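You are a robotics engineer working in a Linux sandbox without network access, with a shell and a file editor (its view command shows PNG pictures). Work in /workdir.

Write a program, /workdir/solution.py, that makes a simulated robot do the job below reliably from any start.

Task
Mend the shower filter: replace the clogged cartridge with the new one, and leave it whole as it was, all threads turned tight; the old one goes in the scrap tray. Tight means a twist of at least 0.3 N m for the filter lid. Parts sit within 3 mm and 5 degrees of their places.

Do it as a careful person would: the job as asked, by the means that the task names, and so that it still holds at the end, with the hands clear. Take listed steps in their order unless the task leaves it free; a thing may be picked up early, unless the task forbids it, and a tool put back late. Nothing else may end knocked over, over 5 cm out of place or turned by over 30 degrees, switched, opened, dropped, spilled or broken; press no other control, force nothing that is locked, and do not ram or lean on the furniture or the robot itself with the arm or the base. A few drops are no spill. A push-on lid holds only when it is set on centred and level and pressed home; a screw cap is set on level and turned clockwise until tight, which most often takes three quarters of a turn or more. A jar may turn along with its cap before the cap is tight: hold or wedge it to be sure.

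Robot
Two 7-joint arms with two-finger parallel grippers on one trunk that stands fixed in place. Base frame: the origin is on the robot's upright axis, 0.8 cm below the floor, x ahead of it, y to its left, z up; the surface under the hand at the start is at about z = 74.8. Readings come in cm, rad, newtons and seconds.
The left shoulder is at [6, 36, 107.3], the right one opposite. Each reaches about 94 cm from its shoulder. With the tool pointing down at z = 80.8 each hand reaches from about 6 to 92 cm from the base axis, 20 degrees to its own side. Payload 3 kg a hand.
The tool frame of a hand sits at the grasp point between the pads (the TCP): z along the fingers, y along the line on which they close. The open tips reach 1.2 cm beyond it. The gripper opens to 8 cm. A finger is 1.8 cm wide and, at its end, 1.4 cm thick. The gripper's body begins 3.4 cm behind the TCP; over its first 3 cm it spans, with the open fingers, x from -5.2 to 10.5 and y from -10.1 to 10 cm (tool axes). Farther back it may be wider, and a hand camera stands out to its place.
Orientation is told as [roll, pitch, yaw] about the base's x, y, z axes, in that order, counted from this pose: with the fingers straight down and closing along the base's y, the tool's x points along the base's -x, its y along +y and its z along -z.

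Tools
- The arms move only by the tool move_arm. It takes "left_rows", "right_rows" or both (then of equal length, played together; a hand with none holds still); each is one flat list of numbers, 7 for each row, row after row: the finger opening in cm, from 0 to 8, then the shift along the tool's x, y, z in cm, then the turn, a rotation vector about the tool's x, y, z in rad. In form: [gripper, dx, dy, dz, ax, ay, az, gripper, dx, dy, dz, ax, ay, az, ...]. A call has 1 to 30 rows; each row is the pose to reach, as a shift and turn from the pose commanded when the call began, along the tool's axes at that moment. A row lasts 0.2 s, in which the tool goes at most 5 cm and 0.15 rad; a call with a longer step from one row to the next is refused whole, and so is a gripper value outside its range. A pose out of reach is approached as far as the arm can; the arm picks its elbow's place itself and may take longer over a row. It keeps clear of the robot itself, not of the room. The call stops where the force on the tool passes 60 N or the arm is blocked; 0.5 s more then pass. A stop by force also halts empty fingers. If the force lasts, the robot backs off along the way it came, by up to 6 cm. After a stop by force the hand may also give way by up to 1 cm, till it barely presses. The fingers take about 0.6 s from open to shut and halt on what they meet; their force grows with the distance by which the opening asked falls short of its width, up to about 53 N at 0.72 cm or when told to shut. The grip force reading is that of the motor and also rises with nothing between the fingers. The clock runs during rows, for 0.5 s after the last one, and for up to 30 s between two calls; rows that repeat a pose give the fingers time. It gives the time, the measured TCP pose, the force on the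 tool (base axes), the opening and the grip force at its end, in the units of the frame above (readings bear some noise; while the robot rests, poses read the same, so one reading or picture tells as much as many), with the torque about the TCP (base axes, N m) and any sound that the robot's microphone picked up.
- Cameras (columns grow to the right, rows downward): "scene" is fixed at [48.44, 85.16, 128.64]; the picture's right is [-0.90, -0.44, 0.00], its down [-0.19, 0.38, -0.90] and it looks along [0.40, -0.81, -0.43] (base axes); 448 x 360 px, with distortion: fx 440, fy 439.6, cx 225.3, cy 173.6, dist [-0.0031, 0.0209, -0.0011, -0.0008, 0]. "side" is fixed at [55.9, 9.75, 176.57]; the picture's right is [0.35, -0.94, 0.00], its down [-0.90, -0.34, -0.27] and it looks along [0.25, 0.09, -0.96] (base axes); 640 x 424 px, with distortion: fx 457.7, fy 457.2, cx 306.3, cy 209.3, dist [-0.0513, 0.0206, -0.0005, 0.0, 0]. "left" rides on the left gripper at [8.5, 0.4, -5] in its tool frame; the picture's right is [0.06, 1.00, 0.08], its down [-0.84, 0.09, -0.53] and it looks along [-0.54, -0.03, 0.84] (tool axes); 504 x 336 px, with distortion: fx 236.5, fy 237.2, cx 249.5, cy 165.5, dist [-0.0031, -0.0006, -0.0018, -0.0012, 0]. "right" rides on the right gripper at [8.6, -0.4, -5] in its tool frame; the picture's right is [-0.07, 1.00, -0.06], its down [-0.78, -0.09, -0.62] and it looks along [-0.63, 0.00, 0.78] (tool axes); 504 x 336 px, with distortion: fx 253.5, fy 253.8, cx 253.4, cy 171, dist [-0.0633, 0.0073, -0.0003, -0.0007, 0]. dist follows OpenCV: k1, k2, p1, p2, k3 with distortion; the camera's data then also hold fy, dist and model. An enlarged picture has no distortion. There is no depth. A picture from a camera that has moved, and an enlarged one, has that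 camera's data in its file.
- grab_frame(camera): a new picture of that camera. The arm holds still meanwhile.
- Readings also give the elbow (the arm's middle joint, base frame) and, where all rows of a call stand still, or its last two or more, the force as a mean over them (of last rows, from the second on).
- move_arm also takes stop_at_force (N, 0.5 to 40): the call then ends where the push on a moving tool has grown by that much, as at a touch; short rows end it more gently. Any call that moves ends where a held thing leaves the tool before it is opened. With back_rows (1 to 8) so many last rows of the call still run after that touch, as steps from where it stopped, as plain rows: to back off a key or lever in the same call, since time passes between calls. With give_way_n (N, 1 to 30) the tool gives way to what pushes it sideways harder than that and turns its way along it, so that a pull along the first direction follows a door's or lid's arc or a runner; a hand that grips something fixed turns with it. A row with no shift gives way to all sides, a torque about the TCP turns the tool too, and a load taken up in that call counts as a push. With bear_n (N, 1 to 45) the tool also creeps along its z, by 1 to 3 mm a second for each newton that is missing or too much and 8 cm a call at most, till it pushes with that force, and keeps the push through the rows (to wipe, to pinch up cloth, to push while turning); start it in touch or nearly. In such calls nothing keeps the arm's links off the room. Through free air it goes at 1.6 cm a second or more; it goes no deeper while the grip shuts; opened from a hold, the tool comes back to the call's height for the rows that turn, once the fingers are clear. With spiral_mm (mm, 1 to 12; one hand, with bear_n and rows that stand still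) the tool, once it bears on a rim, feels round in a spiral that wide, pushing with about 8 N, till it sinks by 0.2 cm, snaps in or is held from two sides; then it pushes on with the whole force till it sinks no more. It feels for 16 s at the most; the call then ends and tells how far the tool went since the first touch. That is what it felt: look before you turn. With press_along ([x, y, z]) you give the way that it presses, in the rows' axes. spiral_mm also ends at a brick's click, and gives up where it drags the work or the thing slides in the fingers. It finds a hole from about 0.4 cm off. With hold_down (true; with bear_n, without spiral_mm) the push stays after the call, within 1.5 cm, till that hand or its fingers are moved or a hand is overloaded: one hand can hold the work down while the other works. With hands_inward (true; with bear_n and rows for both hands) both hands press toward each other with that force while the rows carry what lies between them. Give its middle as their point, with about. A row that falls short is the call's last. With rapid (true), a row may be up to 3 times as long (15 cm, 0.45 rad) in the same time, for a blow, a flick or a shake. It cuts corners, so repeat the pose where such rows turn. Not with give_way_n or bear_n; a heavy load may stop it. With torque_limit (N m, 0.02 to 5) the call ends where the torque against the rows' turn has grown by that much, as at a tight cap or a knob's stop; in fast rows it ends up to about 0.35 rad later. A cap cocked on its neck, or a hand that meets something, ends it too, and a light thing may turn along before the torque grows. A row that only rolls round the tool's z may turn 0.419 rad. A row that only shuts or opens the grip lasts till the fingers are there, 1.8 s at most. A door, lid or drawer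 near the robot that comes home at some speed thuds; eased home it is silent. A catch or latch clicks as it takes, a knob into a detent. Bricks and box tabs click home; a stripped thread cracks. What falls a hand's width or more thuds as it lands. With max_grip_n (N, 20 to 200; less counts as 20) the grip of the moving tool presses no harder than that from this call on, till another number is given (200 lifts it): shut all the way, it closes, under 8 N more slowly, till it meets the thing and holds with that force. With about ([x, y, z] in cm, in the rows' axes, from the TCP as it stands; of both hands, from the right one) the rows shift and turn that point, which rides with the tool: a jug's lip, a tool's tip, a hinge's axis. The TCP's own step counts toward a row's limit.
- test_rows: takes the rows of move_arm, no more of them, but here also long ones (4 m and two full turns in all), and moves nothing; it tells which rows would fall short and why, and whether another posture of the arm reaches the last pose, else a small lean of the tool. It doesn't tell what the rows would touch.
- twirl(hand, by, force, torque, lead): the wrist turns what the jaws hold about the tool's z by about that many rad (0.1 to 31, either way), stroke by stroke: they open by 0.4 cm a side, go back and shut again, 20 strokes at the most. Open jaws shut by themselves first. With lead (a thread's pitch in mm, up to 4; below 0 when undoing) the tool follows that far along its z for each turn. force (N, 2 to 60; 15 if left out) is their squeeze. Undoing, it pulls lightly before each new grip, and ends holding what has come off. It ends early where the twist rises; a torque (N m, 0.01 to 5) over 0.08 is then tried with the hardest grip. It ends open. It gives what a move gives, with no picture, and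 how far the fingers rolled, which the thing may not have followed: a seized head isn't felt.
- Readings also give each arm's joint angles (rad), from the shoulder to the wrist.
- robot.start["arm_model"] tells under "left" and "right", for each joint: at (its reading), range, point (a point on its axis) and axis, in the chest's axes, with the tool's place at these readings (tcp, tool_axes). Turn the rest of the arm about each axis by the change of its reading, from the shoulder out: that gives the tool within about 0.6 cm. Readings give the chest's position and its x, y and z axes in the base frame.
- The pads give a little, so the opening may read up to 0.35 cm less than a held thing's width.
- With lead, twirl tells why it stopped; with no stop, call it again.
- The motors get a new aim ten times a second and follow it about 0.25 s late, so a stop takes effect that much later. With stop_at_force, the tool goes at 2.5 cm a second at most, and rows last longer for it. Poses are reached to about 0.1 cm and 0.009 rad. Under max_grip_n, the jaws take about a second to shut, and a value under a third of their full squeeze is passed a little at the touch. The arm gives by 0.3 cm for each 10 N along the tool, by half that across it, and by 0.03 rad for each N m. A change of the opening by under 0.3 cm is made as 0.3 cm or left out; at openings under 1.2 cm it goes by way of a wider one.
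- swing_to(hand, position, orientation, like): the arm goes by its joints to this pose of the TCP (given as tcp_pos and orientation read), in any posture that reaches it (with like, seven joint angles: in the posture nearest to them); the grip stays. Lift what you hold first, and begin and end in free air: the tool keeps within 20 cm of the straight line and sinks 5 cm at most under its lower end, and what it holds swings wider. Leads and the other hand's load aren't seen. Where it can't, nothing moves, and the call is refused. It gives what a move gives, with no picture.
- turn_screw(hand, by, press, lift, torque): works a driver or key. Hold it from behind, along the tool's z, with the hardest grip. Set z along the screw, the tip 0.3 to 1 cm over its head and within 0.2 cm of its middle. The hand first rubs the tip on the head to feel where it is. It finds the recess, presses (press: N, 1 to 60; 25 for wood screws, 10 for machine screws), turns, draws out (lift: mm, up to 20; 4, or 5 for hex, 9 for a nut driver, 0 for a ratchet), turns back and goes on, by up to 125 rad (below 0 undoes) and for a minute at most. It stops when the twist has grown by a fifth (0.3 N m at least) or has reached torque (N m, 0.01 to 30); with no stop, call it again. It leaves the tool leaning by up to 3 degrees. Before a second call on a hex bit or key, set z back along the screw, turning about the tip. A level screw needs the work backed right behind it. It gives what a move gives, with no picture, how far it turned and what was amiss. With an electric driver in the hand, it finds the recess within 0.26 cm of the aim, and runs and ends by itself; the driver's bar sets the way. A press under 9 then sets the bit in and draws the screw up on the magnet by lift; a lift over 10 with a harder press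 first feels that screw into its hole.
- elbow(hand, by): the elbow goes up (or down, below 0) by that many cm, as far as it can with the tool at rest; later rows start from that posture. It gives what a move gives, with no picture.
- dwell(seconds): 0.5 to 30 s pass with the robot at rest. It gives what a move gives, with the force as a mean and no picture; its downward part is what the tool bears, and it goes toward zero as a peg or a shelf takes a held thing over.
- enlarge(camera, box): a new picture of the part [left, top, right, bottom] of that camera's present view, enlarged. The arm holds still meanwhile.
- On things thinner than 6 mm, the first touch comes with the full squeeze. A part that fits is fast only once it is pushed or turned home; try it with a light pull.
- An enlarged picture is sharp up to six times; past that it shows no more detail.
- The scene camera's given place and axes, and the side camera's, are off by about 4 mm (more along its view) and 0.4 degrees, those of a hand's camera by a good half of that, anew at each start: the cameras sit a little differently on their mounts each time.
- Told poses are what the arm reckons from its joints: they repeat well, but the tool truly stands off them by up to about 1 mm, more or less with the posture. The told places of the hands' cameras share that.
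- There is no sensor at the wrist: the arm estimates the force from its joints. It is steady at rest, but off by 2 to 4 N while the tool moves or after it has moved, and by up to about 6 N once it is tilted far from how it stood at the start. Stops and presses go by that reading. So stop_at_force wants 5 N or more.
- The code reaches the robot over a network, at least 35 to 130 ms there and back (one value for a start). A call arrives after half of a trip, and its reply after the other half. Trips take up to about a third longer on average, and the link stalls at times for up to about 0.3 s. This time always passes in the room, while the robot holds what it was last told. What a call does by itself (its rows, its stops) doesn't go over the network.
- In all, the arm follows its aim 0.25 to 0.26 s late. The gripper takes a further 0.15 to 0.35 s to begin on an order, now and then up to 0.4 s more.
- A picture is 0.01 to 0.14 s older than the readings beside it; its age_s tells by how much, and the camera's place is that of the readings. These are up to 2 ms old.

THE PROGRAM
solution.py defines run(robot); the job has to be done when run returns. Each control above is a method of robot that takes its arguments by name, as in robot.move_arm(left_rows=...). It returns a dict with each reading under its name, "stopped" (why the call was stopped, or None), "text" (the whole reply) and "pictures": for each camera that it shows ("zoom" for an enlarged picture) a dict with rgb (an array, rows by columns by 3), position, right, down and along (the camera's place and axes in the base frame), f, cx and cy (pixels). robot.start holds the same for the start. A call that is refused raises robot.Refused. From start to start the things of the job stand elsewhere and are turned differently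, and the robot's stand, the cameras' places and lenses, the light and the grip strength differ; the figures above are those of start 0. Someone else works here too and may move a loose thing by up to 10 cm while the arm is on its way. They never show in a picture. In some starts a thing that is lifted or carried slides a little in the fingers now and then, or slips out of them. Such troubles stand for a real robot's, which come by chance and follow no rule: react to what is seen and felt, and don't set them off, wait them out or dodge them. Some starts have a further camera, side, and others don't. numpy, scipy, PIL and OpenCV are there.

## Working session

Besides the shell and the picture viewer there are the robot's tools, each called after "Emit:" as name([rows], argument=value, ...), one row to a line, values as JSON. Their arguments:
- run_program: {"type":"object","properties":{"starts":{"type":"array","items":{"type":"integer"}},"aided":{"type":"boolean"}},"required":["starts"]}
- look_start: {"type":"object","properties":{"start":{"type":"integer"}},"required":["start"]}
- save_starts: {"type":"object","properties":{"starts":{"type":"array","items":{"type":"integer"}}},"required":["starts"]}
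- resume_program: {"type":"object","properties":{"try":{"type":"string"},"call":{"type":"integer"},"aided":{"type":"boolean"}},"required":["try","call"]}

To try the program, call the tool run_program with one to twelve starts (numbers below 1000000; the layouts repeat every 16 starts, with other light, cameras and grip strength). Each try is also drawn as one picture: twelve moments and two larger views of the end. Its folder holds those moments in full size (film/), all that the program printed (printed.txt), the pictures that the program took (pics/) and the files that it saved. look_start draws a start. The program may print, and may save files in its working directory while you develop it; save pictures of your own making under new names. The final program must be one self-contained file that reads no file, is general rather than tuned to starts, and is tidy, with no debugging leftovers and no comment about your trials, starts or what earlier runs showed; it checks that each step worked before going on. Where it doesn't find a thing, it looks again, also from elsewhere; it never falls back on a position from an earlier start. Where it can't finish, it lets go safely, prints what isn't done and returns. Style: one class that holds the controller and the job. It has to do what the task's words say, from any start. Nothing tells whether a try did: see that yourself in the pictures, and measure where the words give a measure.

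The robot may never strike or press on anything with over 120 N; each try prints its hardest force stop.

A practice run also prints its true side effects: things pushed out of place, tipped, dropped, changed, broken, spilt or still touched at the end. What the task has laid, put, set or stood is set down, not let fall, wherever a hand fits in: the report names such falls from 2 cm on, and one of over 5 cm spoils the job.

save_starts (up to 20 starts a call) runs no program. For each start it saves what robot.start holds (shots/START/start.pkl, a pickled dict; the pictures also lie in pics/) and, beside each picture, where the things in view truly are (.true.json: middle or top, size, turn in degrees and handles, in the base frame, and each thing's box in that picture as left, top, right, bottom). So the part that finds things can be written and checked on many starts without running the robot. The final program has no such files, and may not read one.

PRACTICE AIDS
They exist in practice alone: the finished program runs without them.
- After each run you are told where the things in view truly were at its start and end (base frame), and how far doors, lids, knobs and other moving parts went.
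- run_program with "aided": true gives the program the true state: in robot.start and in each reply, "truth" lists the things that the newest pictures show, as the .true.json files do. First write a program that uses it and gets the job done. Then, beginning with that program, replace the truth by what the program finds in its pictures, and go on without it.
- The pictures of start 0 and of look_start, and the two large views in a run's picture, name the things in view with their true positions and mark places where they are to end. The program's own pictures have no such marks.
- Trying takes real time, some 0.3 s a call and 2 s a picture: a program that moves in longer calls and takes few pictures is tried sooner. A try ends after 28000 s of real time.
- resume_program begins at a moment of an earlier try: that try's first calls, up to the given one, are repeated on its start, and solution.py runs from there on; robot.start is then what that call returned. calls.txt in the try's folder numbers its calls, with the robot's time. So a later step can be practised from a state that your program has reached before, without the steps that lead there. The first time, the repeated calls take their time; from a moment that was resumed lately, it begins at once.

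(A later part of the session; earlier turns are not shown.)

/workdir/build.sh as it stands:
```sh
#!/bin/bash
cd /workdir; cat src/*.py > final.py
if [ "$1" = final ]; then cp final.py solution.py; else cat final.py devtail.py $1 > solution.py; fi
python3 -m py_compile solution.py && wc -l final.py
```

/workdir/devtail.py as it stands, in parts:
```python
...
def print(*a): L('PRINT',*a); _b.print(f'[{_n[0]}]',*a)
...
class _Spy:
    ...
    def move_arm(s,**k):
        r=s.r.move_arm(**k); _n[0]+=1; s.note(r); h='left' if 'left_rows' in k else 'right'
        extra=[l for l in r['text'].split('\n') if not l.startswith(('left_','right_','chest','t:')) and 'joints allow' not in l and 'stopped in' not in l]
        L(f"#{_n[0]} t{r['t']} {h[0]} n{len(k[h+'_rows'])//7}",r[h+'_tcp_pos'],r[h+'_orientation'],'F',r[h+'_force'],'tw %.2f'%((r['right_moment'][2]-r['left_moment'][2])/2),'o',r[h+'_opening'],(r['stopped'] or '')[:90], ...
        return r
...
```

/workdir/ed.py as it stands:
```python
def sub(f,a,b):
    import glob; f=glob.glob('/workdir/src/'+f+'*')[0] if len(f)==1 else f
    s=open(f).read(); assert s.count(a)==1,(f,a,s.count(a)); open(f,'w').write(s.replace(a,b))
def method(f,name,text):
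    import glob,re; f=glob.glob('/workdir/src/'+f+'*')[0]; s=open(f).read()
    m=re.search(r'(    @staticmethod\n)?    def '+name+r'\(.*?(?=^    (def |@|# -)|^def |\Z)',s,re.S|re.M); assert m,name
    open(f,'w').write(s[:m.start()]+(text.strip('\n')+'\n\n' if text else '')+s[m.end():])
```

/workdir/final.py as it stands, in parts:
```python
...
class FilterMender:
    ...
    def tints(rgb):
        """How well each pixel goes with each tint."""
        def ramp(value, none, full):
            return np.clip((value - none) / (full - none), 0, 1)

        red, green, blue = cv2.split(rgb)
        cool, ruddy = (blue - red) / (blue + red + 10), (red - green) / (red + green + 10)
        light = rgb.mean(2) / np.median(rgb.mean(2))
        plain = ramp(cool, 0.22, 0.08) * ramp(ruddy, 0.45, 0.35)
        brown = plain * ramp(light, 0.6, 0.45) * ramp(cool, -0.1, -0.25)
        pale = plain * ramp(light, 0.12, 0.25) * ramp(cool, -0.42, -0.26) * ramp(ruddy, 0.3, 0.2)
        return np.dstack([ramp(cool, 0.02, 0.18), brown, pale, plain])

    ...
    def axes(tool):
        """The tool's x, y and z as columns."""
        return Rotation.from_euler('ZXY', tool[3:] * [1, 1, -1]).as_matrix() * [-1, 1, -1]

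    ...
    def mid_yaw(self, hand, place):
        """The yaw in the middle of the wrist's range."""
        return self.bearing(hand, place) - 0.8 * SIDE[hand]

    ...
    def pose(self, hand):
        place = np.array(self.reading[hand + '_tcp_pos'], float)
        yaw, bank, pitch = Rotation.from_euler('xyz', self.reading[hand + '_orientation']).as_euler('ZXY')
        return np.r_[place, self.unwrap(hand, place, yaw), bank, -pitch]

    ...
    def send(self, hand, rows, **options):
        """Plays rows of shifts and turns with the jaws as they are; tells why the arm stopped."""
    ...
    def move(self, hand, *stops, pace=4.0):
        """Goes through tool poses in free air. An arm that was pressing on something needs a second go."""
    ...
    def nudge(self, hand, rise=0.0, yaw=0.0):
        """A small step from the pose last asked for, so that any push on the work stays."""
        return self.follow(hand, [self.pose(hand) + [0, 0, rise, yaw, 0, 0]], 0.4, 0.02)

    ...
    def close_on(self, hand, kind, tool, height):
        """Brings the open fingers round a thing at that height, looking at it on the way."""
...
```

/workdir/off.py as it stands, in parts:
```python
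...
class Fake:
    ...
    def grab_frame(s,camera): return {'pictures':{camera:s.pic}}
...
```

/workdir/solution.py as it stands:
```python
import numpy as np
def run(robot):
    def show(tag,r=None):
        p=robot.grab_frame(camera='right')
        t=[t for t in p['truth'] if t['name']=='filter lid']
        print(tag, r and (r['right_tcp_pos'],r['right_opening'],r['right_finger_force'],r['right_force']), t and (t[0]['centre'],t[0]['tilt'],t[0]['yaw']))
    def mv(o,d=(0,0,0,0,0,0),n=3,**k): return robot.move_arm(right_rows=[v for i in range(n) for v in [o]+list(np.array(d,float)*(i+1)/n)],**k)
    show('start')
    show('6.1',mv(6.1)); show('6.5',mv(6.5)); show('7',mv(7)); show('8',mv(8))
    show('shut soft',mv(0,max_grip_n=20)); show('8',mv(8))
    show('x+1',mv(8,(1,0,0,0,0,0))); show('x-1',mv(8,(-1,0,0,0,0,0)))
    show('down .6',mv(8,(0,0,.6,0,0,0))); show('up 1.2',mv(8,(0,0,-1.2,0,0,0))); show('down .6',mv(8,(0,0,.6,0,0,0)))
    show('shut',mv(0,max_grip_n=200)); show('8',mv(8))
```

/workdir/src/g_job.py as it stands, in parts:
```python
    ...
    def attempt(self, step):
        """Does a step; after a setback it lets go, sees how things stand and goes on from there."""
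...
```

```bash
cd /workdir && cat > exp_head.py <<'E'
import numpy as np
def run(robot):
    def lid():
        p=robot.grab_frame(camera='right')
        t=[t for t in p['truth'] if t['name']=='filter lid']
        return t and (t[0]['centre'],t[0]['tilt'],t[0]['yaw'])
    def show(tag,r=None):
        print(tag, r and (r['right_tcp_pos'],r['right_opening'],r['right_finger_force'],r['right_force']), lid())
    def mv(o,d=(0,0,0,0,0,0),n=3,**k): return robot.move_arm(right_rows=[v for i in range(n) for v in [o]+list(np.array(d,float)*(i+1)/n)],**k)
E
(cat exp_head.py; cat <<'E'
    show('7',mv(7))
    show('down .8',mv(7,(0,0,.8,0,0,0))); show('8',mv(8)); show('side',mv(8,(0,.5,0,0,0,0)));  show('back',mv(8,(0,-.5,0,0,0,0)))
    show('roll',mv(8,(0,0,0,0,0,.3))); show('roll',mv(8,(0,0,0,0,0,-.3)))
    show('down .8',mv(8,(0,0,.8,0,0,0))); show('up',mv(8,(0,0,-1.6,0,0,0)))
    show('shut',mv(0,max_grip_n=200)); show('8',mv(8))
E
) > solution.py
```

```text
(no output)
```

Emit:
resume_program(try="025_start7", call=197, aided=true)

```text
start 7: the program ran to its end; ended at 454 s after 22 calls; force stops 0; side effects: filter housing was pushed out of place; filter lid is still touched; picture: runs/028_start7/film.png
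truly, at the start (base frame, cm): new cartridge middle [76.7, 28.5, 79.3], turned 9.0 degrees; filter lid middle [77.9, 3.6, 84.2], turned 36.0 degrees; scrap tray top [82.1, -13.1, 75.2], turned 104.0 degrees; scrap tray middle [82.1, -13.1, 76.4], turned 104.0 degrees; filter housing middle [77.9, 3.7, 78.6], turned -88.0 degrees
truly, at the end (base frame, cm): new cartridge middle [76.7, 28.5, 79.3], turned 9.0 degrees; filter lid middle [61.8, -18.9, 76.4], turned -172.0 degrees; clogged cartridge middle [63.8, 0.6, 78.9], turned -70.0 degrees; scrap tray top [82.1, -13.1, 75.2], turned 104.0 degrees; filter housing middle [63.8, 0.6, 77.4], turned -70.0 degrees; scrap tray middle [82.1, -13.1, 76.4], turned 104.0 degrees; shower filter kit board middle [81.5, 6.0, 74.1], turned -87.0 degrees
7 ([61.85, -20.02, 76.58], 7.02, 0.1, [0.5, 1.6, -0.1]) ([61.9, -19.4, 76.4], 2, -172.0)
down .8 ([61.87, -19.91, 76.53], 7.02, 0.0, [-2.9, 0.7, 15.9]) ([61.9, -19.3, 76.5], 3, -172.0)
8 ([61.86, -19.92, 76.52], 8.0, 0.0, [0.1, 1.0, -0.3]) ([61.9, -18.8, 76.4], 2, -172.0)
side ([61.91, -19.47, 76.49], 8.0, 0.1, [-2.8, -0.1, 13.5]) ([61.9, -18.4, 76.7], 9, -172.0)
back ([61.91, -19.89, 76.5], 8.0, 0.0, [-3.2, 1.8, 13.3]) ([61.9, -18.8, 76.4], 2, -172.0)
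roll ([61.84, -19.83, 76.5], 8.0, 0.2, [-5.1, 2.6, 13.3]) ([62.2, -18.8, 76.4], 2, 171.0)
roll ([62.19, -19.89, 76.53], 8.0, 0.0, [3.2, 2.4, 12.7]) ([62.2, -18.8, 76.4], 1, -172.0)
down .8 ([62.23, -19.78, 76.45], 8.0, 0.1, [-3.2, 2.1, 27.0]) ([62.2, -18.7, 76.4], 3, -172.0)
up ([61.8, -20.01, 76.54], 8.0, 0.0, [-0.2, 1.8, 0.5]) ([61.8, -18.9, 76.4], 2, -172.0)
shut ([61.77, -19.99, 76.56], 5.74, 49.4, [-1.4, 2.1, 0.6]) ([61.8, -20.0, 76.4], 2, -172.0)
8 ([61.78, -19.99, 76.56], 8.0, 0.1, [-0.9, 1.6, 0.1]) ([61.8, -18.9, 76.4], 2, -172.0)
```

```bash
cd /workdir && for d in runs/02[0-5]_*; do awk -v d=$d '/> release/{k=$3;n=0;f=1;match($0,/^ */);ind=RLENGTH;next} f{match($0,/^ */); if(RLENGTH<=ind){printf "%s:%d ",k,n; f=0} else if($0~/pic/)n++} END{print d}' $d/log.txt 2>/dev/null; done; sed -n '1,40p' runs/028_start7/calls.txt | tail -2; ls runs/028_start7/pics | head -3
```

```text
filter:1 runs/020_start0
filter:1 lid:1 old:1 loaded:1 filter:1 runs/021_start1
filter:1 lid:1 old:1 lid:1 filter:1 runs/021_start3
filter:1 runs/021_start4
filter:1 lid:1 old:1 filter:1 runs/021_start8
filter:1 lid:1 old:1 loaded:1 filter:1 runs/022_start0
filter:1 lid:1 old:1 loaded:1 filter:1 runs/022_start2
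filter:1 lid:1 old:1 new:1 loaded:1 filter:1 runs/022_start3
filter:3 lid:1 runs/022_start4
filter:1 lid:1 old:1 loaded:1 filter:1 runs/022_start5
filter:1 lid:1 old:1 loaded:1 filter:1 runs/022_start8
filter:1 lid:1 old:1 loaded:1 filter:1 runs/023_start10
filter:1 lid:1 old:1 new:1 loaded:1 filter:1 runs/023_start12
filter:1 runs/023_start13
filter:1 filter:1 lid:0 runs/023_start4
filter:1 lid:1 old:1 loaded:1 filter:1 runs/023_start5
filter:1 lid:1 old:1 loaded:1 filter:1 runs/023_start6
filter:1 lid:1 old:1 new:1 loaded:1 lid:1 filter:1 runs/023_start7
filter:1 filter:1 lid:1 clogged:1 old:1 loaded:1 filter:1 runs/023_start9
filter:1 old:1 loaded:1 filter:1 runs/025_start1
filter:1 runs/025_start11
filter:1 runs/025_start13
filter:1 runs/025_start14
filter:1 lid:0 lid:1 old:1 loaded:1 filter:1 runs/025_start15
filter:1 lid:0 lid:1 old:1 runs/025_start4
filter:1 lid:4 old:1 new:1 runs/025_start7
filter:1 filter:1 lid:1 clogged:1 old:1 loaded:1 filter:1 runs/025_start9
39 79.0 s move_arm
40 82.1 s move_arm
239_right.json
239_right.png
241_right.json
```

```bash
cd /workdir && (cat exp_head.py; cat <<'E'
    for f in (20,30,40,200):
        for i in range(3):
            r=mv(0,max_grip_n=f); mv(0,(0,0,-2.7,0,0,0)); mv(0,(0,0,2.7+.5,0,0,0),n=8,stop_at_force=7); show(f'{f} {r["right_opening"]} {r["right_finger_force"]}',mv(8))
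            r=mv(8); mv(8,(0,0,r['right_tcp_pos'][2]-76.57,0,0,0))
E
) > solution.py
```

```text
(no output)
```

Emit:
resume_program(try="025_start7", call=189, aided=true)

```text
start 7: the program ran to its end; ended at 542 s after 84 calls; force stops 0; side effects: filter housing was pushed out of place; picture: runs/029_start7/film.png
truly, at the start (base frame, cm): new cartridge middle [76.7, 28.5, 79.3], turned 9.0 degrees; filter lid middle [77.9, 3.6, 84.2], turned 36.0 degrees; scrap tray top [82.1, -13.1, 75.2], turned 104.0 degrees; scrap tray middle [82.1, -13.1, 76.4], turned 104.0 degrees; filter housing middle [77.9, 3.7, 78.6], turned -88.0 degrees
truly, at the end (base frame, cm): new cartridge middle [76.7, 28.5, 79.3], turned 9.0 degrees; filter lid middle [62.7, -33.1, 76.3], turned -177.0 degrees; clogged cartridge middle [63.8, 0.6, 78.9], turned -70.0 degrees; scrap tray top [82.1, -13.1, 75.2], turned 104.0 degrees; scrap tray middle [82.1, -13.1, 76.4], turned 104.0 degrees; filter housing middle [63.8, 0.6, 77.4], turned -70.0 degrees; shower filter kit board middle [81.5, 6.0, 74.1], turned -87.0 degrees
20 5.77 19.5 ([62.32, -33.2, 76.55], 7.97, 0.1, [0.9, 0.8, -0.4]) ([62.4, -33.2, 76.3], 0, -172.0)
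20 5.77 20.4 ([62.32, -33.15, 76.56], 7.97, 0.1, [-1.0, 0.9, 0.2]) ([62.4, -33.1, 76.3], 0, -172.0)
20 5.77 20.2 ([62.32, -33.18, 76.58], 7.97, 0.1, [-0.8, 1.4, 0.9]) ([62.4, -33.3, 76.3], 0, -172.0)
30 5.71 28.8 ([62.29, -33.16, 76.51], 8.0, 0.1, [-1.0, 0.3, 0.4]) ([62.6, -33.1, 76.3], 0, -176.0)
30 5.77 29.5 ([62.32, -33.15, 76.58], 7.95, 0.1, [-0.6, 0.2, 0.1]) ([62.7, -33.3, 76.3], 0, -176.0)
30 5.71 28.0 ([62.34, -33.18, 76.52], 8.0, 0.0, [-0.2, 0.8, -0.4]) ([62.7, -33.1, 76.3], 0, -176.0)
40 5.8 39.1 ([62.33, -33.21, 76.61], 8.0, 0.0, [-0.8, 0.6, 1.4]) ([62.7, -33.2, 76.3], 0, -176.0)
40 5.8 38.8 ([62.34, -33.19, 76.61], 8.0, 0.0, [-0.3, 1.4, -0.4]) ([62.7, -33.2, 76.3], 0, -176.0)
40 5.71 38.8 ([62.34, -33.17, 76.54], 8.0, 0.2, [-0.1, 1.0, -0.6]) ([62.7, -33.1, 76.3], 0, -176.0)
200 5.71 49.0 ([62.33, -33.15, 76.52], 8.0, 0.1, [-0.5, 0.2, -0.1]) ([62.7, -33.1, 76.3], 0, -176.0)
200 5.71 48.9 ([62.33, -33.14, 76.51], 8.0, 0.0, [-0.1, 0.6, -0.5]) ([62.7, -33.1, 76.3], 0, -176.0)
200 5.71 48.8 ([62.31, -33.13, 76.52], 8.0, 0.0, [-0.3, 0.8, 0.5]) ([62.7, -33.1, 76.3], 0, -177.0)
```

View /workdir/runs/028_start7/pics/243_right.png

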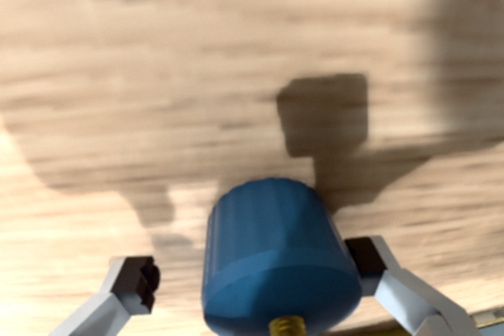

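```bash
cd /workdir && python3 - <<'E'
from ed import *
sub('b',"plain = ramp(cool, 0.22, 0.08) * ramp(ruddy, 0.45, 0.35)","plain = ramp(cool, 0.22, 0.08) * ramp(ruddy, 0.75, 0.55)")
E
cat > hook_cling.py <<'E'
def _hook(m):
    def mend():
        m.attempt(m.get_ready); h='right'; rng=np.random.default_rng(1); R=m.robot.r
        def tr():
            t=[t for t in R.grab_frame(camera=h)['truth'] if t['name']=='filter lid']; return np.array(t[0]['centre']),t[0]['tilt']
        def jaw(o,**k): m.jaws[h]=o; m.send(h,np.zeros((3,6)),**k)
        mid=m.mid_yaw(h,m.things['filter']); m.close_on(h,'filter',np.r_[0,0,0,mid,0,0],10.1); z=m.pose(h)[2]; c,_=tr()
        for mode in ('30','20+200','200'):
            n=0; out=''
            for i in range(70):
                m.move(h,np.r_[c[:2]+rng.normal(size=2)*0.12,z+rng.normal()*0.15,mid+rng.uniform(-.2,.2),0,0])
                for f in mode.split('+'): jaw(0,max_grip_n=int(f))
                jaw(8); c,tilt=tr(); t=m.pose(h); a=(c-t[:3])@m.axes(t)[:,1]
                if abs(a)>0.75:
                    out+=f' {i}'
                    for turn in (.15,-.3,.15,.3):
                        m.nudge(h,yaw=turn); jaw(0); jaw(8); c,tilt=tr(); t=m.pose(h); a=(c-t[:3])@m.axes(t)[:,1]; out+='+'
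                        if abs(a)<0.75: break
                    else: print(mode,out,'STUCK'); return
            print(mode,'clings',out,'force',m.reading['right_finger_force'])
    m.mend=mend
E
./build.sh hook_cling.py
```

```text
1124 final.py
```

Emit:
run_program(starts=[7,4,3,19,23,26,29,21,84,27,36,52], aided=true)

```text
start 7: the program ran to its end; ended at 787 s after 582 calls; force stops 0; side effects: filter housing was pushed out of place; filter lid is still touched; picture: runs/030_start7/film.png
truly, at the start (base frame, cm): new cartridge middle [76.7, 28.5, 79.3], turned 9.0 degrees; filter lid middle [77.9, 3.6, 84.2], turned 36.0 degrees; scrap tray top [82.1, -13.1, 75.2], turned 104.0 degrees; scrap tray middle [82.1, -13.1, 76.4], turned 104.0 degrees; filter housing middle [77.9, 3.7, 78.6], turned -88.0 degrees
truly, at the end (base frame, cm): new cartridge middle [76.7, 28.5, 79.3], turned 9.0 degrees; filter lid middle [62.3, -1.2, 83.0], turned 33.0 degrees; scrap tray top [82.1, -13.1, 75.2], turned 104.0 degrees; filter housing middle [62.1, -1.2, 77.4], turned -85.0 degrees; shower filter kit board middle [81.5, 6.0, 74.1], turned -87.0 degrees; scrap tray middle [82.1, -13.1, 76.4], turned 104.0 degrees
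[282] 30 clings  47+++ force 0.0
[462] 20+200  41++++ STUCK

start 4: the program ran to its end; ended at 1246 s after 989 calls; force stops 0; side effects: filter housing was pushed out of place; picture: runs/030_start4/film.png
truly, at the start (base frame, cm): new cartridge middle [75.3, 31.4, 80.3], turned -102.0 degrees; filter lid middle [80.3, 11.8, 85.5], turned 15.0 degrees; scrap tray top [83.8, -3.6, 75.9], turned 97.0 degrees; scrap tray middle [83.8, -3.6, 77.0], turned 97.0 degrees; filter housing middle [80.3, 11.8, 79.6], turned -76.0 degrees; shower filter kit board middle [81.3, 14.1, 75.0], turned -83.0 degrees
truly, at the end (base frame, cm): new cartridge middle [75.3, 31.4, 80.3], turned -102.0 degrees; filter lid middle [67.9, -1.4, 84.3], turned 29.0 degrees; scrap tray top [83.8, -3.6, 75.9], turned 97.0 degrees; filter housing middle [67.9, -1.4, 78.5], turned -58.0 degrees; scrap tray middle [83.8, -3.6, 77.0], turned 97.0 degrees; shower filter kit board middle [81.3, 14.1, 75.0], turned -83.0 degrees; filter leaflet middle [104.0, 18.4, 87.7], turned -98.0 degrees
[281] 30 clings  42+ 47++ force 0.2
[564] 20+200 clings  41+ force 0.1
[774] 200 clings  force 0.0

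start 3: the program ran to its end; ended at 424 s after 291 calls; force stops 0; side effects: filter housing was pushed out of place; filter lid is still touched; picture: runs/030_start3/film.png
truly, at the start (base frame, cm): new cartridge middle [77.5, 32.2, 79.8], turned -42.0 degrees; filter lid middle [80.3, 14.0, 84.2], turned -85.0 degrees; scrap tray top [84.3, -2.3, 75.9], turned 97.0 degrees; scrap tray middle [84.3, -2.3, 76.9], turned 97.0 degrees; filter housing middle [80.3, 14.0, 79.1], turned -85.0 degrees
truly, at the end (base frame, cm): new cartridge middle [77.5, 32.2, 79.8], turned -42.0 degrees; filter lid middle [68.9, -0.3, 83.0], turned -68.0 degrees; scrap tray top [84.3, -2.3, 75.9], turned 97.0 degrees; filter housing middle [68.8, -0.4, 77.9], turned -68.0 degrees; scrap tray middle [84.3, -2.3, 76.9], turned 97.0 degrees; shower filter kit board middle [82.7, 13.7, 74.9], turned -84.0 degrees
[233] 30  52++++ STUCK

start 19: the program ran to its end; ended at 1297 s after 1013 calls; force stops 0; side effects: filter housing was pushed out of place; picture: runs/030_start19/film.png
truly, at the start (base frame, cm): new cartridge middle [77.5, 32.2, 79.8], turned -42.0 degrees; filter lid middle [80.3, 14.0, 84.2], turned -85.0 degrees; scrap tray top [84.3, -2.3, 75.9], turned 97.0 degrees; filter housing middle [80.3, 14.0, 79.1], turned -85.0 degrees
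truly, at the end (base frame, cm): new cartridge middle [77.5, 32.2, 79.8], turned -42.0 degrees; filter lid middle [71.8, -2.1, 83.0], turned -48.0 degrees; scrap tray top [84.3, -2.3, 75.9], turned 97.0 degrees; filter housing middle [71.8, -2.1, 77.9], turned -49.0 degrees; scrap tray middle [84.3, -2.3, 76.9], turned 97.0 degrees; shower filter kit board middle [82.7, 13.7, 74.9], turned -84.0 degrees
[284] 30 clings  3+ 4+ 40+ 52+ force 0.1
[573] 20+200 clings  0+ 9+ 26+ force 0.1
[792] 200 clings  17+ 43++ force 0.1

start 23: the program ran to its end; ended at 1175 s after 914 calls; force stops 0; side effects: filter housing was pushed out of place; filter lid is still touched; picture: runs/030_start23/film.png
truly, at the start (base frame, cm): new cartridge middle [76.7, 28.5, 79.3], turned 9.0 degrees; filter lid middle [77.9, 3.6, 84.2], turned 36.0 degrees; scrap tray top [82.1, -13.1, 75.2], turned 104.0 degrees; filter housing middle [77.9, 3.7, 78.6], turned -88.0 degrees; scrap tray middle [82.1, -13.1, 76.4], turned 104.0 degrees
truly, at the end (base frame, cm): new cartridge middle [76.7, 28.5, 79.3], turned 9.0 degrees; filter lid middle [69.5, -0.8, 83.0], turned 44.0 degrees; scrap tray top [82.1, -13.1, 75.2], turned 104.0 degrees; filter housing middle [69.4, -0.8, 77.5], turned -77.0 degrees; shower filter kit board middle [81.5, 6.0, 74.1], turned -87.0 degrees; scrap tray middle [82.1, -13.1, 76.4], turned 104.0 degrees; filter leaflet middle [111.4, 6.2, 86.8], turned -99.0 degrees
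[273] 30 clings  force 0.1
[556] 20+200 clings  17+ force 0.2
[718] 200  15+ 48++++ STUCK

start 26: the program ran to its end; ended at 1230 s after 973 calls; force stops 0; side effects: filter housing was pushed out of place; picture: runs/030_start26/film.png
truly, at the start (base frame, cm): new cartridge middle [77.6, 28.0, 80.5], turned 4.0 degrees; filter lid middle [79.0, 11.5, 85.6], turned -81.0 degrees; scrap tray top [82.5, -7.2, 76.1], turned -100.0 degrees; scrap tray middle [82.5, -7.2, 77.2], turned -100.0 degrees; filter housing middle [79.0, 11.5, 79.8], turned -81.0 degrees
truly, at the end (base frame, cm): new cartridge middle [77.6, 28.0, 80.5], turned 4.0 degrees; filter lid middle [72.8, -2.4, 84.4], turned -83.0 degrees; scrap tray top [82.5, -7.2, 76.1], turned -100.0 degrees; filter housing middle [72.8, -2.4, 78.6], turned -83.0 degrees; scrap tray middle [82.5, -7.2, 77.2], turned -100.0 degrees; shower filter kit board middle [81.8, 9.2, 75.1], turned -87.0 degrees; filter leaflet middle [105.8, 3.2, 87.7], turned -80.0 degrees; sauna pail kit board middle [74.2, 8.8, 48.8], turned -87.0 degrees
[272] 30 clings  force 0.0
[552] 20+200 clings  force 0.0
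[762] 200 clings  force 0.3

start 29: the program ran to its end; ended at 1400 s after 1028 calls; force stops 0; side effects: filter housing was pushed out of place; picture: runs/030_start29/film.png
truly, at the start (base frame, cm): new cartridge middle [80.1, 28.1, 80.6], turned -60.0 degrees; filter lid middle [79.2, 7.4, 85.8], turned -95.0 degrees; scrap tray top [81.4, -11.7, 76.1], turned 91.0 degrees; scrap tray middle [81.4, -11.7, 77.2], turned 91.0 degrees; filter housing middle [79.2, 7.4, 79.9], turned -95.0 degrees
truly, at the end (base frame, cm): new cartridge middle [80.1, 28.1, 80.6], turned -60.0 degrees; filter lid middle [53.3, 2.0, 84.6], turned -95.0 degrees; scrap tray top [81.4, -11.7, 76.1], turned 91.0 degrees; filter housing middle [53.3, 2.0, 78.7], turned -95.0 degrees; shower filter kit board middle [82.1, 6.5, 75.1], turned -89.0 degrees; scrap tray middle [81.4, -11.7, 77.2], turned 91.0 degrees
[56] Setback: the views of the filter do not agree.
[319] 30 clings  49+ 54+++ force 0.1
[602] 20+200 clings  45+ force 0.1
[812] 200 clings  force 0.0

start 21: the program ran to its end; ended at 1249 s after 986 calls; force stops 0; side effects: filter housing was pushed out of place; picture: runs/030_start21/film.png
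truly, at the start (base frame, cm): new cartridge middle [79.8, 30.0, 79.4], turned -106.0 degrees; filter lid middle [79.2, 4.7, 84.8], turned 161.0 degrees; scrap tray top [82.2, -10.7, 74.9], turned 85.0 degrees; scrap tray middle [82.2, -10.7, 76.0], turned 85.0 degrees; filter housing middle [79.2, 4.7, 78.6], turned -91.0 degrees; shower filter kit board middle [82.8, 5.9, 73.9], turned -89.0 degrees
truly, at the end (base frame, cm): new cartridge middle [79.8, 30.0, 79.4], turned -106.0 degrees; filter lid middle [70.9, -2.0, 83.6], turned 153.0 degrees; scrap tray top [82.2, -10.7, 74.9], turned 85.0 degrees; filter housing middle [70.9, -2.0, 77.5], turned -91.0 degrees; scrap tray middle [82.2, -10.7, 76.0], turned 85.0 degrees; shower filter kit board middle [82.8, 5.9, 73.9], turned -89.0 degrees; filter leaflet middle [114.6, 5.0, 86.6], turned -99.0 degrees
[282] 30 clings  8+++ force 0.0
[562] 20+200 clings  force 0.1
[772] 200 clings  force 0.0

start 84: the program ran to its end; ended at 1304 s after 973 calls; force stops 0; side effects: filter housing was pushed out of place; picture: runs/030_start84/film.png
truly, at the start (base frame, cm): new cartridge middle [75.3, 31.4, 80.3], turned -102.0 degrees; filter lid middle [80.3, 11.8, 85.5], turned 15.0 degrees; scrap tray top [83.8, -3.6, 75.9], turned 97.0 degrees; scrap tray middle [83.8, -3.6, 77.0], turned 97.0 degrees; filter housing middle [80.3, 11.8, 79.6], turned -76.0 degrees
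truly, at the end (base frame, cm): new cartridge middle [75.3, 31.4, 80.3], turned -102.0 degrees; filter lid middle [65.6, 0.2, 84.3], turned 17.0 degrees; scrap tray top [83.8, -3.6, 75.9], turned 97.0 degrees; filter housing middle [65.6, 0.2, 78.5], turned -77.0 degrees; scrap tray middle [83.8, -3.6, 77.0], turned 97.0 degrees; shower filter kit board middle [81.3, 14.1, 75.0], turned -83.0 degrees; filter leaflet middle [104.0, 18.4, 87.7], turned -98.0 degrees
[272] 30 clings  force 0.0
[552] 20+200 clings  force 0.0
[762] 200 clings  force 0.1

start 27: the program ran to its end; ended at 1293 s after 1009 calls; force stops 0; side effects: filter housing was pushed out of place; picture: runs/030_start27/film.png
truly, at the start (base frame, cm): new cartridge middle [76.8, 33.8, 80.1], turned 164.0 degrees; filter lid middle [78.4, 13.7, 85.2], turned -12.0 degrees; scrap tray top [84.0, -6.3, 75.6], turned 91.0 degrees; scrap tray middle [84.0, -6.3, 76.8], turned 91.0 degrees; filter housing middle [78.4, 13.7, 79.3], turned -76.0 degrees
truly, at the end (base frame, cm): new cartridge middle [76.8, 33.8, 80.1], turned 164.0 degrees; filter lid middle [71.5, -2.3, 84.0], turned -4.0 degrees; scrap tray top [84.0, -6.3, 75.6], turned 91.0 degrees; filter housing middle [71.5, -2.3, 78.1], turned -68.0 degrees; scrap tray middle [84.0, -6.3, 76.8], turned 91.0 degrees; shower filter kit board middle [81.6, 12.5, 74.6], turned -84.0 degrees; filter leaflet middle [103.2, 25.2, 87.3], turned -69.0 degrees
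[31] Setback: the filter is not to be seen in the hand.
[307] 30 clings  61+ force 0.1
[587] 20+200 clings  force 0.0
[797] 200 clings  force 0.0

start 36: the program ran to its end; ended at 1236 s after 977 calls; force stops 0; side effects: filter housing was pushed out of place; picture: runs/030_start36/film.png
truly, at the start (base frame, cm): new cartridge middle [75.3, 31.4, 80.3], turned -102.0 degrees; filter lid middle [80.3, 11.8, 85.5], turned 15.0 degrees; scrap tray top [83.8, -3.6, 75.9], turned 97.0 degrees; filter housing middle [80.3, 11.8, 79.6], turned -76.0 degrees
truly, at the end (base frame, cm): new cartridge middle [75.3, 31.4, 80.3], turned -102.0 degrees; filter lid middle [67.1, -2.3, 84.3], turned 12.0 degrees; scrap tray top [83.8, -3.6, 75.9], turned 97.0 degrees; filter housing middle [67.1, -2.3, 78.5], turned -76.0 degrees; scrap tray middle [83.8, -3.6, 77.0], turned 97.0 degrees; shower filter kit board middle [81.4, 14.0, 75.0], turned -83.0 degrees; filter leaflet middle [104.0, 18.4, 87.7], turned -98.0 degrees; sauna pail kit board middle [73.8, 13.1, 48.8], turned -83.0 degrees
[272] 30 clings  force 0.1
[555] 20+200 clings  10+ force 0.0
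[765] 200 clings  force 0.0

start 52: the program ran to its end; ended at 1258 s after 1001 calls; force stops 0; side effects: filter housing was pushed out of place; picture: runs/030_start52/film.png
truly, at the start (base frame, cm): new cartridge middle [75.3, 31.4, 80.3], turned -102.0 degrees; filter lid middle [80.3, 11.8, 85.5], turned 15.0 degrees; scrap tray top [83.8, -3.6, 75.9], turned 97.0 degrees; scrap tray middle [83.8, -3.6, 77.0], turned 97.0 degrees; filter housing middle [80.3, 11.8, 79.6], turned -76.0 degrees
truly, at the end (base frame, cm): new cartridge middle [75.3, 31.4, 80.3], turned -102.0 degrees; filter lid middle [61.8, -0.4, 84.3], turned 19.0 degrees; scrap tray top [83.8, -3.6, 75.9], turned 97.0 degrees; filter housing middle [61.8, -0.4, 78.5], turned -61.0 degrees; scrap tray middle [83.8, -3.6, 77.0], turned 97.0 degrees; shower filter kit board middle [81.3, 14.1, 75.0], turned -83.0 degrees
[278] 30 clings  13+ 65+ force 0.1
[573] 20+200 clings  3+ 37+ 65+++ force 0.0
[783] 200 clings  force 0.1
```

```bash
cd /workdir && (cat exp_head.py; cat <<'E'
    show('shut',mv(0)); show('7',mv(7))
    show('down .8',mv(7,(0,0,.8,0,0,0)))
    for a in (.15,-.3,.15):
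        show(f'lean {a}',mv(7,(0,0,0,0,a,0),n=4))
    show('8',mv(8))
    show('shut',mv(0)); show('8',mv(8))
E
) > solution.py
```

```text
(no output)
```

Emit:
resume_program(try="025_start7", call=197, aided=true)

```text
start 7: the program ran to its end; ended at 452 s after 18 calls; force stops 0; side effects: filter housing was pushed out of place; filter lid is still touched; picture: runs/031_start7/film.png
truly, at the start (base frame, cm): new cartridge middle [76.7, 28.5, 79.3], turned 9.0 degrees; filter lid middle [77.9, 3.6, 84.2], turned 36.0 degrees; scrap tray top [82.1, -13.1, 75.2], turned 104.0 degrees; scrap tray middle [82.1, -13.1, 76.4], turned 104.0 degrees; filter housing middle [77.9, 3.7, 78.6], turned -88.0 degrees
truly, at the end (base frame, cm): new cartridge middle [76.7, 28.5, 79.3], turned 9.0 degrees; filter lid middle [62.1, -18.9, 76.4], turned -172.0 degrees; clogged cartridge middle [63.8, 0.6, 78.9], turned -70.0 degrees; scrap tray top [82.1, -13.1, 75.2], turned 104.0 degrees; filter housing middle [63.8, 0.6, 77.4], turned -70.0 degrees; scrap tray middle [82.1, -13.1, 76.4], turned 104.0 degrees; shower filter kit board middle [81.5, 6.0, 74.1], turned -87.0 degrees
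shut ([61.8, -20.04, 76.58], 5.74, 49.7, [0.1, 1.1, 0.3]) ([61.9, -20.0, 76.3], 0, -172.0)
7 ([61.8, -20.03, 76.58], 7.02, 0.2, [0.3, 1.5, -0.1]) ([61.8, -19.4, 76.4], 2, -172.0)
down .8 ([61.86, -19.95, 76.53], 7.02, 0.1, [-5.2, 0.9, 16.0]) ([61.9, -19.3, 76.4], 3, -171.0)
lean 0.15 ([62.19, -19.76, 76.68], 7.08, 1.6, [0.5, 3.5, 13.8]) ([62.2, -19.1, 76.7], 10, -172.0)
lean -0.3 ([61.77, -19.75, 76.61], 7.08, 1.6, [-5.3, 4.1, 15.0]) ([61.8, -19.2, 76.8], 10, -172.0)
lean 0.15 ([62.12, -19.98, 76.55], 7.02, 0.1, [0.8, 0.5, 13.3]) ([62.2, -19.3, 76.5], 4, -172.0)
8 ([62.1, -19.99, 76.54], 8.0, 0.1, [-0.3, 1.1, -1.1]) ([62.1, -18.8, 76.4], 2, -172.0)
shut ([62.11, -19.98, 76.55], 5.77, 49.0, [-0.1, 1.0, -0.8]) ([62.2, -20.0, 76.4], 1, -172.0)
8 ([62.11, -19.98, 76.54], 7.95, 0.0, [-0.1, 1.1, -1.4]) ([62.1, -18.9, 76.4], 2, -172.0)
```

Emit:
resume_program(try="030_start3", call=291, aided=true)

```text
start 3: the program ran to its end; ended at 439 s after 18 calls; force stops 0; side effects: filter housing was pushed out of place; picture: runs/032_start3/film.png
truly, at the start (base frame, cm): new cartridge middle [77.5, 32.2, 79.8], turned -42.0 degrees; filter lid middle [80.3, 14.0, 84.2], turned -85.0 degrees; scrap tray top [84.3, -2.3, 75.9], turned 97.0 degrees; scrap tray middle [84.3, -2.3, 76.9], turned 97.0 degrees; filter housing middle [80.3, 14.0, 79.1], turned -85.0 degrees
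truly, at the end (base frame, cm): new cartridge middle [77.5, 32.2, 79.8], turned -42.0 degrees; filter lid middle [67.8, -0.3, 83.0], turned -67.0 degrees; scrap tray top [84.3, -2.3, 75.9], turned 97.0 degrees; filter housing middle [67.8, -0.3, 77.9], turned -67.0 degrees; scrap tray middle [84.3, -2.3, 76.9], turned 97.0 degrees; shower filter kit board middle [82.7, 13.7, 74.9], turned -84.0 degrees
shut ([67.56, -0.39, 83.14], 5.36, 28.4, [1.5, -1.4, -1.6]) ([67.6, -0.4, 83.0], 1, -68.0)
7 ([67.55, -0.38, 83.12], 7.03, 0.1, [1.2, -1.1, -3.1]) ([68.5, -0.4, 83.0], 1, -68.0)
down .8 ([67.73, -0.33, 83.04], 7.03, 0.1, [3.0, -1.0, 9.5]) ([68.6, -0.3, 83.1], 2, -68.0)
lean 0.15 ([67.73, -0.19, 83.09], 7.07, 1.5, [2.2, 0.2, 7.6]) ([68.6, -0.1, 83.3], 9, -68.0)
lean -0.3 ([67.82, -0.42, 82.95], 7.07, 0.4, [3.3, -1.6, 5.1]) ([68.6, -0.4, 83.3], 11, -68.0)
lean 0.15 ([67.69, -0.19, 82.9], 7.07, 0.5, [1.8, 2.9, 4.6]) ([68.5, -0.1, 83.3], 9, -68.0)
8 ([67.67, -0.17, 82.92], 7.98, 0.1, [-1.6, -0.3, -2.5]) ([68.9, -0.1, 83.3], 9, -68.0)
shut ([67.73, -0.18, 82.9], 5.36, 27.5, [-0.5, -1.2, -2.5]) ([67.8, -0.3, 83.0], 1, -67.0)
8 ([67.73, -0.18, 82.9], 8.02, 0.1, [-1.0, -1.1, -2.6]) ([67.8, -0.3, 83.0], 0, -67.0)
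```

```bash
cd /workdir && (cat exp_head.py; cat <<'E'
    show('shut',mv(0))
    show('down 1.8',mv(0,(0,0,1.8,0,0,0),n=6))
    show('roll+open',mv(6.6,(0,0,0,0,0,.4),n=6))
    show('roll',mv(6.6,(0,0,0,0,0,-.8),n=6))
    show('roll',mv(6.6,(0,0,0,0,0,.4),n=6))
    show('8',mv(8))
    show('shut',mv(0)); show('8',mv(8))
E
) > solution.py
```

```text
(no output)
```

Emit:
resume_program(try="025_start7", call=197, aided=true)

```text
start 7: the program ran to its end; ended at 453 s after 16 calls; force stops 0; side effects: filter housing was pushed out of place; picture: runs/033_start7/film.png
truly, at the start (base frame, cm): new cartridge middle [76.7, 28.5, 79.3], turned 9.0 degrees; filter lid middle [77.9, 3.6, 84.2], turned 36.0 degrees; scrap tray top [82.1, -13.1, 75.2], turned 104.0 degrees; scrap tray middle [82.1, -13.1, 76.4], turned 104.0 degrees; filter housing middle [77.9, 3.7, 78.6], turned -88.0 degrees
truly, at the end (base frame, cm): new cartridge middle [76.7, 28.5, 79.3], turned 9.0 degrees; filter lid middle [61.8, -19.9, 76.3], turned -176.0 degrees; clogged cartridge middle [63.8, 0.6, 78.9], turned -70.0 degrees; scrap tray top [82.1, -13.1, 75.2], turned 104.0 degrees; filter housing middle [63.8, 0.6, 77.4], turned -70.0 degrees; scrap tray middle [82.1, -13.1, 76.4], turned 104.0 degrees; shower filter kit board middle [81.5, 6.0, 74.1], turned -87.0 degrees
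shut ([61.8, -20.04, 76.58], 5.74, 49.7, [0.1, 1.1, 0.3]) ([61.9, -20.0, 76.3], 0, -172.0)
down 1.8 ([62.25, -19.89, 76.58], 5.74, 49.5, [1.1, -0.5, 30.4]) ([62.3, -19.8, 76.3], 0, -172.0)
roll+open ([61.91, -19.43, 76.37], 6.7, 3.2, [-11.9, 7.1, 33.6]) ([62.1, -19.1, 77.0], 16, 166.0)
roll ([62.61, -19.82, 76.39], 6.67, 1.6, [9.9, 3.7, 24.9]) ([62.5, -19.5, 77.0], 17, -150.0)
roll ([61.94, -19.87, 76.39], 6.64, 1.3, [-8.8, -0.2, 33.1]) ([62.0, -19.5, 77.0], 16, -172.0)
8 ([62.01, -19.84, 76.29], 8.0, 0.0, [-0.6, 1.2, -0.5]) ([61.8, -19.9, 76.3], 0, -177.0)
shut ([62.01, -19.84, 76.28], 5.71, 49.0, [-0.7, 1.1, -0.5]) ([61.8, -19.9, 76.3], 0, -176.0)
8 ([62.01, -19.84, 76.28], 8.0, 0.1, [-0.7, 1.2, -0.5]) ([61.8, -19.9, 76.3], 0, -176.0)
```

```bash
cd /workdir && (cat exp_head.py; cat <<'E'
    r=mv(0,max_grip_n=200); w=r['right_opening']; show('shut',r)
    for a in (.3,-.3):
        mv(0,(0,0,1.8,0,0,0),n=6)
        show('roll+open',mv(w+.9,(0,0,0,0,0,a),n=6))
        mv(w+.9,(0,0,0,0,0,-a),n=6)
        show('up',mv(w+.9,(0,0,-1.8,0,0,0),n=6))
        mv(0); show('8',mv(8))
        mv(0)
E
) > solution.py
```

```text
(no output)
```

Emit:
resume_program(try="025_start7", call=197, aided=true)

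```text
start 7: the program ran to its end; ended at 466 s after 22 calls; force stops 0; side effects: filter housing was pushed out of place; filter lid is still touched; picture: runs/034_start7/film.png
truly, at the start (base frame, cm): new cartridge middle [76.7, 28.5, 79.3], turned 9.0 degrees; filter lid middle [77.9, 3.6, 84.2], turned 36.0 degrees; scrap tray top [82.1, -13.1, 75.2], turned 104.0 degrees; scrap tray middle [82.1, -13.1, 76.4], turned 104.0 degrees; filter housing middle [77.9, 3.7, 78.6], turned -88.0 degrees
truly, at the end (base frame, cm): new cartridge middle [76.7, 28.5, 79.3], turned 9.0 degrees; filter lid middle [61.8, -20.0, 76.4], turned -172.0 degrees; clogged cartridge middle [63.8, 0.6, 78.9], turned -70.0 degrees; scrap tray top [82.1, -13.1, 75.2], turned 104.0 degrees; filter housing middle [63.8, 0.6, 77.4], turned -70.0 degrees; scrap tray middle [82.1, -13.1, 76.4], turned 104.0 degrees; shower filter kit board middle [81.5, 6.0, 74.1], turned -87.0 degrees
shut ([61.8, -20.04, 76.58], 5.74, 49.7, [0.1, 1.1, 0.3]) ([61.9, -20.0, 76.3], 0, -172.0)
roll+open ([61.9, -19.4, 76.34], 6.7, 3.1, [-9.3, 7.8, 32.2]) ([62.1, -19.1, 77.0], 16, 171.0)
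up ([61.81, -20.06, 76.58], 6.64, 0.0, [0.6, 1.3, 1.9]) ([61.9, -19.6, 76.5], 3, -172.0)
8 ([61.79, -20.04, 76.57], 7.97, 0.1, [0.3, 1.7, -0.5]) ([61.8, -18.9, 76.4], 3, -172.0)
roll+open ([62.54, -19.6, 76.38], 6.7, 2.8, [7.1, 5.5, 26.3]) ([62.5, -19.2, 77.0], 16, -156.0)
up ([61.83, -20.06, 76.57], 6.64, 0.0, [-0.5, -0.4, 0.4]) ([61.9, -19.6, 76.5], 4, -172.0)
8 ([61.76, -20.0, 76.58], 7.97, 0.1, [-0.7, -0.2, -0.7]) ([61.8, -18.9, 76.4], 3, -172.0)
```

Emit:
resume_program(try="030_start3", call=291, aided=true)

```text
start 3: the program ran to its end; ended at 453 s after 22 calls; force stops 0; side effects: filter housing was pushed out of place; filter lid is still touched; picture: runs/035_start3/film.png
truly, at the start (base frame, cm): new cartridge middle [77.5, 32.2, 79.8], turned -42.0 degrees; filter lid middle [80.3, 14.0, 84.2], turned -85.0 degrees; scrap tray top [84.3, -2.3, 75.9], turned 97.0 degrees; scrap tray middle [84.3, -2.3, 76.9], turned 97.0 degrees; filter housing middle [80.3, 14.0, 79.1], turned -85.0 degrees
truly, at the end (base frame, cm): new cartridge middle [77.5, 32.2, 79.8], turned -42.0 degrees; filter lid middle [67.6, -0.4, 83.0], turned -67.0 degrees; scrap tray top [84.3, -2.3, 75.9], turned 97.0 degrees; filter housing middle [67.6, -0.5, 77.9], turned -67.0 degrees; scrap tray middle [84.3, -2.3, 76.9], turned 97.0 degrees; shower filter kit board middle [82.7, 13.7, 74.9], turned -84.0 degrees
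shut ([67.51, -0.41, 83.14], 5.36, 35.1, [1.5, -1.0, -1.2]) ([67.6, -0.4, 83.0], 1, -68.0)
roll+open ([68.04, 0.04, 82.99], 6.27, 1.2, [3.9, 3.9, 22.7]) ([68.4, -0.1, 83.1], 3, -84.0)
up ([67.53, -0.44, 83.15], 6.23, 0.1, [2.0, -0.6, -1.3]) ([68.0, -0.4, 83.0], 1, -68.0)
8 ([67.52, -0.42, 83.13], 7.94, 0.0, [1.7, -1.0, -2.3]) ([68.9, -0.3, 83.0], 1, -68.0)
roll+open ([68.14, -0.27, 82.97], 6.31, 2.0, [4.2, -2.7, 21.0]) ([68.6, -0.2, 83.2], 5, -51.0)
up ([67.54, -0.36, 83.12], 6.23, 0.0, [1.0, 0.9, -1.8]) ([68.0, -0.4, 83.0], 1, -67.0)
8 ([67.54, -0.39, 83.12], 7.94, 0.1, [0.6, 0.8, -2.1]) ([68.9, -0.3, 83.0], 1, -67.0)
```

Emit:
resume_program(try="030_start7", call=582, aided=true)

```text
start 7: the program ran to its end; ended at 815 s after 22 calls; force stops 0; side effects: filter housing was pushed out of place; filter lid is still touched; picture: runs/036_start7/film.png
truly, at the start (base frame, cm): new cartridge middle [76.7, 28.5, 79.3], turned 9.0 degrees; filter lid middle [77.9, 3.6, 84.2], turned 36.0 degrees; scrap tray top [82.1, -13.1, 75.2], turned 104.0 degrees; scrap tray middle [82.1, -13.1, 76.4], turned 104.0 degrees; filter housing middle [77.9, 3.7, 78.6], turned -88.0 degrees
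truly, at the end (base frame, cm): new cartridge middle [76.7, 28.5, 79.3], turned 9.0 degrees; filter lid middle [63.3, -0.9, 83.0], turned 32.0 degrees; scrap tray top [82.1, -13.1, 75.2], turned 104.0 degrees; filter housing middle [63.3, -0.9, 77.4], turned -86.0 degrees; shower filter kit board middle [81.5, 6.0, 74.1], turned -87.0 degrees; scrap tray middle [82.1, -13.1, 76.4], turned 104.0 degrees
shut ([63.39, -0.91, 83.57], 5.92, 49.3, [-1.4, 0.5, 3.1]) ([63.4, -1.2, 83.2], 8, 33.0)
roll+open ([63.44, -0.87, 82.32], 6.81, 0.1, [-2.9, -2.3, 17.0]) ([62.9, -0.9, 83.0], 0, 16.0)
up ([63.31, -0.99, 83.24], 6.81, 0.2, [0.5, 0.3, -1.3]) ([62.9, -0.9, 83.0], 0, 33.0)
8 ([63.3, -0.93, 83.23], 7.97, 0.1, [0.1, 0.6, -1.5]) ([62.9, -0.9, 83.0], 0, 33.0)
roll+open ([63.39, -0.86, 82.36], 6.79, 0.1, [-3.1, -0.7, 17.2]) ([63.3, -0.8, 83.0], 0, 49.0)
up ([63.35, -0.93, 83.29], 6.79, 0.1, [0.0, 1.2, -1.9]) ([63.2, -0.8, 83.0], 0, 32.0)
8 ([63.3, -0.96, 83.29], 7.97, 0.0, [-0.1, 0.9, -1.3]) ([63.3, -0.9, 83.0], 0, 32.0)
```

```bash
cd /workdir && (cat exp_head.py; cat <<'E'
    r=mv(0,max_grip_n=200); w=r['right_opening']; show('shut',r)
    for a,d in ((.3,.8),(-.3,1.2),(.3,1.8),(-.3,1.8),(.3,1.8)):
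        mv(w+.9)
        P=np.array([[0,0,0,0,0,0],[0,0,d,0,0,0],[0,0,d,0,.14,a],[0,0,d,0,0,0],[0,0,d,0,-.14,-a],[0,0,d,0,0,0],[0,0,0,0,0,0]])
        rows=[P[i]+(P[i+1]-P[i])*s for i in range(6) for s in (.25,.5,.75,1)]
        show('wiggle',robot.move_arm(right_rows=[float(v) for q in rows for v in (w+.9,*q)]))
        mv(0); show('8',mv(8))
E
) > solution.py
```

```text
(no output)
```

Emit:
resume_program(try="025_start7", call=197, aided=true)

```text
start 7: the program ran to its end; ended at 485 s after 32 calls; force stops 2, the hardest at 111 N; side effects: filter housing was pushed out of place; picture: runs/037_start7/film.png
truly, at the start (base frame, cm): new cartridge middle [76.7, 28.5, 79.3], turned 9.0 degrees; filter lid middle [77.9, 3.6, 84.2], turned 36.0 degrees; scrap tray top [82.1, -13.1, 75.2], turned 104.0 degrees; scrap tray middle [82.1, -13.1, 76.4], turned 104.0 degrees; filter housing middle [77.9, 3.7, 78.6], turned -88.0 degrees
truly, at the end (base frame, cm): new cartridge middle [76.7, 28.5, 79.3], turned 9.0 degrees; filter lid middle [63.0, -20.0, 76.3], turned 171.0 degrees; clogged cartridge middle [63.8, 0.6, 78.9], turned -70.0 degrees; scrap tray top [82.1, -13.1, 75.2], turned 104.0 degrees; filter housing middle [63.8, 0.6, 77.4], turned -70.0 degrees; scrap tray middle [82.1, -13.1, 76.4], turned 104.0 degrees; shower filter kit board middle [81.5, 6.0, 74.1], turned -87.0 degrees
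shut ([61.8, -20.04, 76.58], 5.74, 49.7, [0.1, 1.1, 0.3]) ([61.9, -20.0, 76.3], 0, -172.0)
wiggle ([61.77, -20.08, 76.57], 6.64, 0.0, [0.2, 1.2, -1.2]) ([61.8, -19.6, 76.4], 3, -172.0)
8 ([61.77, -20.08, 76.56], 7.97, 0.0, [0.2, 1.1, -1.6]) ([61.8, -19.0, 76.4], 2, -172.0)
wiggle ([61.79, -20.08, 76.58], 6.67, 0.2, [0.3, 0.3, 0.7]) ([61.8, -19.6, 76.4], 3, -172.0)
8 ([61.78, -20.08, 76.58], 7.97, 0.0, [0.3, 0.2, 0.0]) ([61.8, -19.0, 76.4], 3, -172.0)
wiggle ([61.79, -20.07, 76.57], 6.67, 0.0, [0.2, 0.1, -0.6]) ([61.8, -19.6, 76.4], 2, -172.0)
8 ([61.8, -20.07, 76.58], 7.95, 0.0, [0.4, -0.2, -0.5]) ([61.8, -19.0, 76.4], 3, -172.0)
wiggle ([61.96, -19.93, 75.68], 6.64, 0.1, [-0.7, 0.3, 3.3]) ([62.2, -19.7, 76.3], 0, 174.0)
8 ([62.02, -19.87, 75.68], 8.0, 0.1, [-0.7, 0.4, 3.9]) ([62.3, -20.0, 76.3], 0, 171.0)
wiggle ([62.4, -19.85, 75.6], 6.61, 0.1, [-1.3, 0.8, 1.6]) ([63.1, -19.9, 76.3], 0, 171.0)
8 ([62.39, -19.82, 75.62], 8.0, 0.0, [-1.0, 1.0, 0.0]) ([63.0, -20.0, 76.3], 0, 171.0)
```

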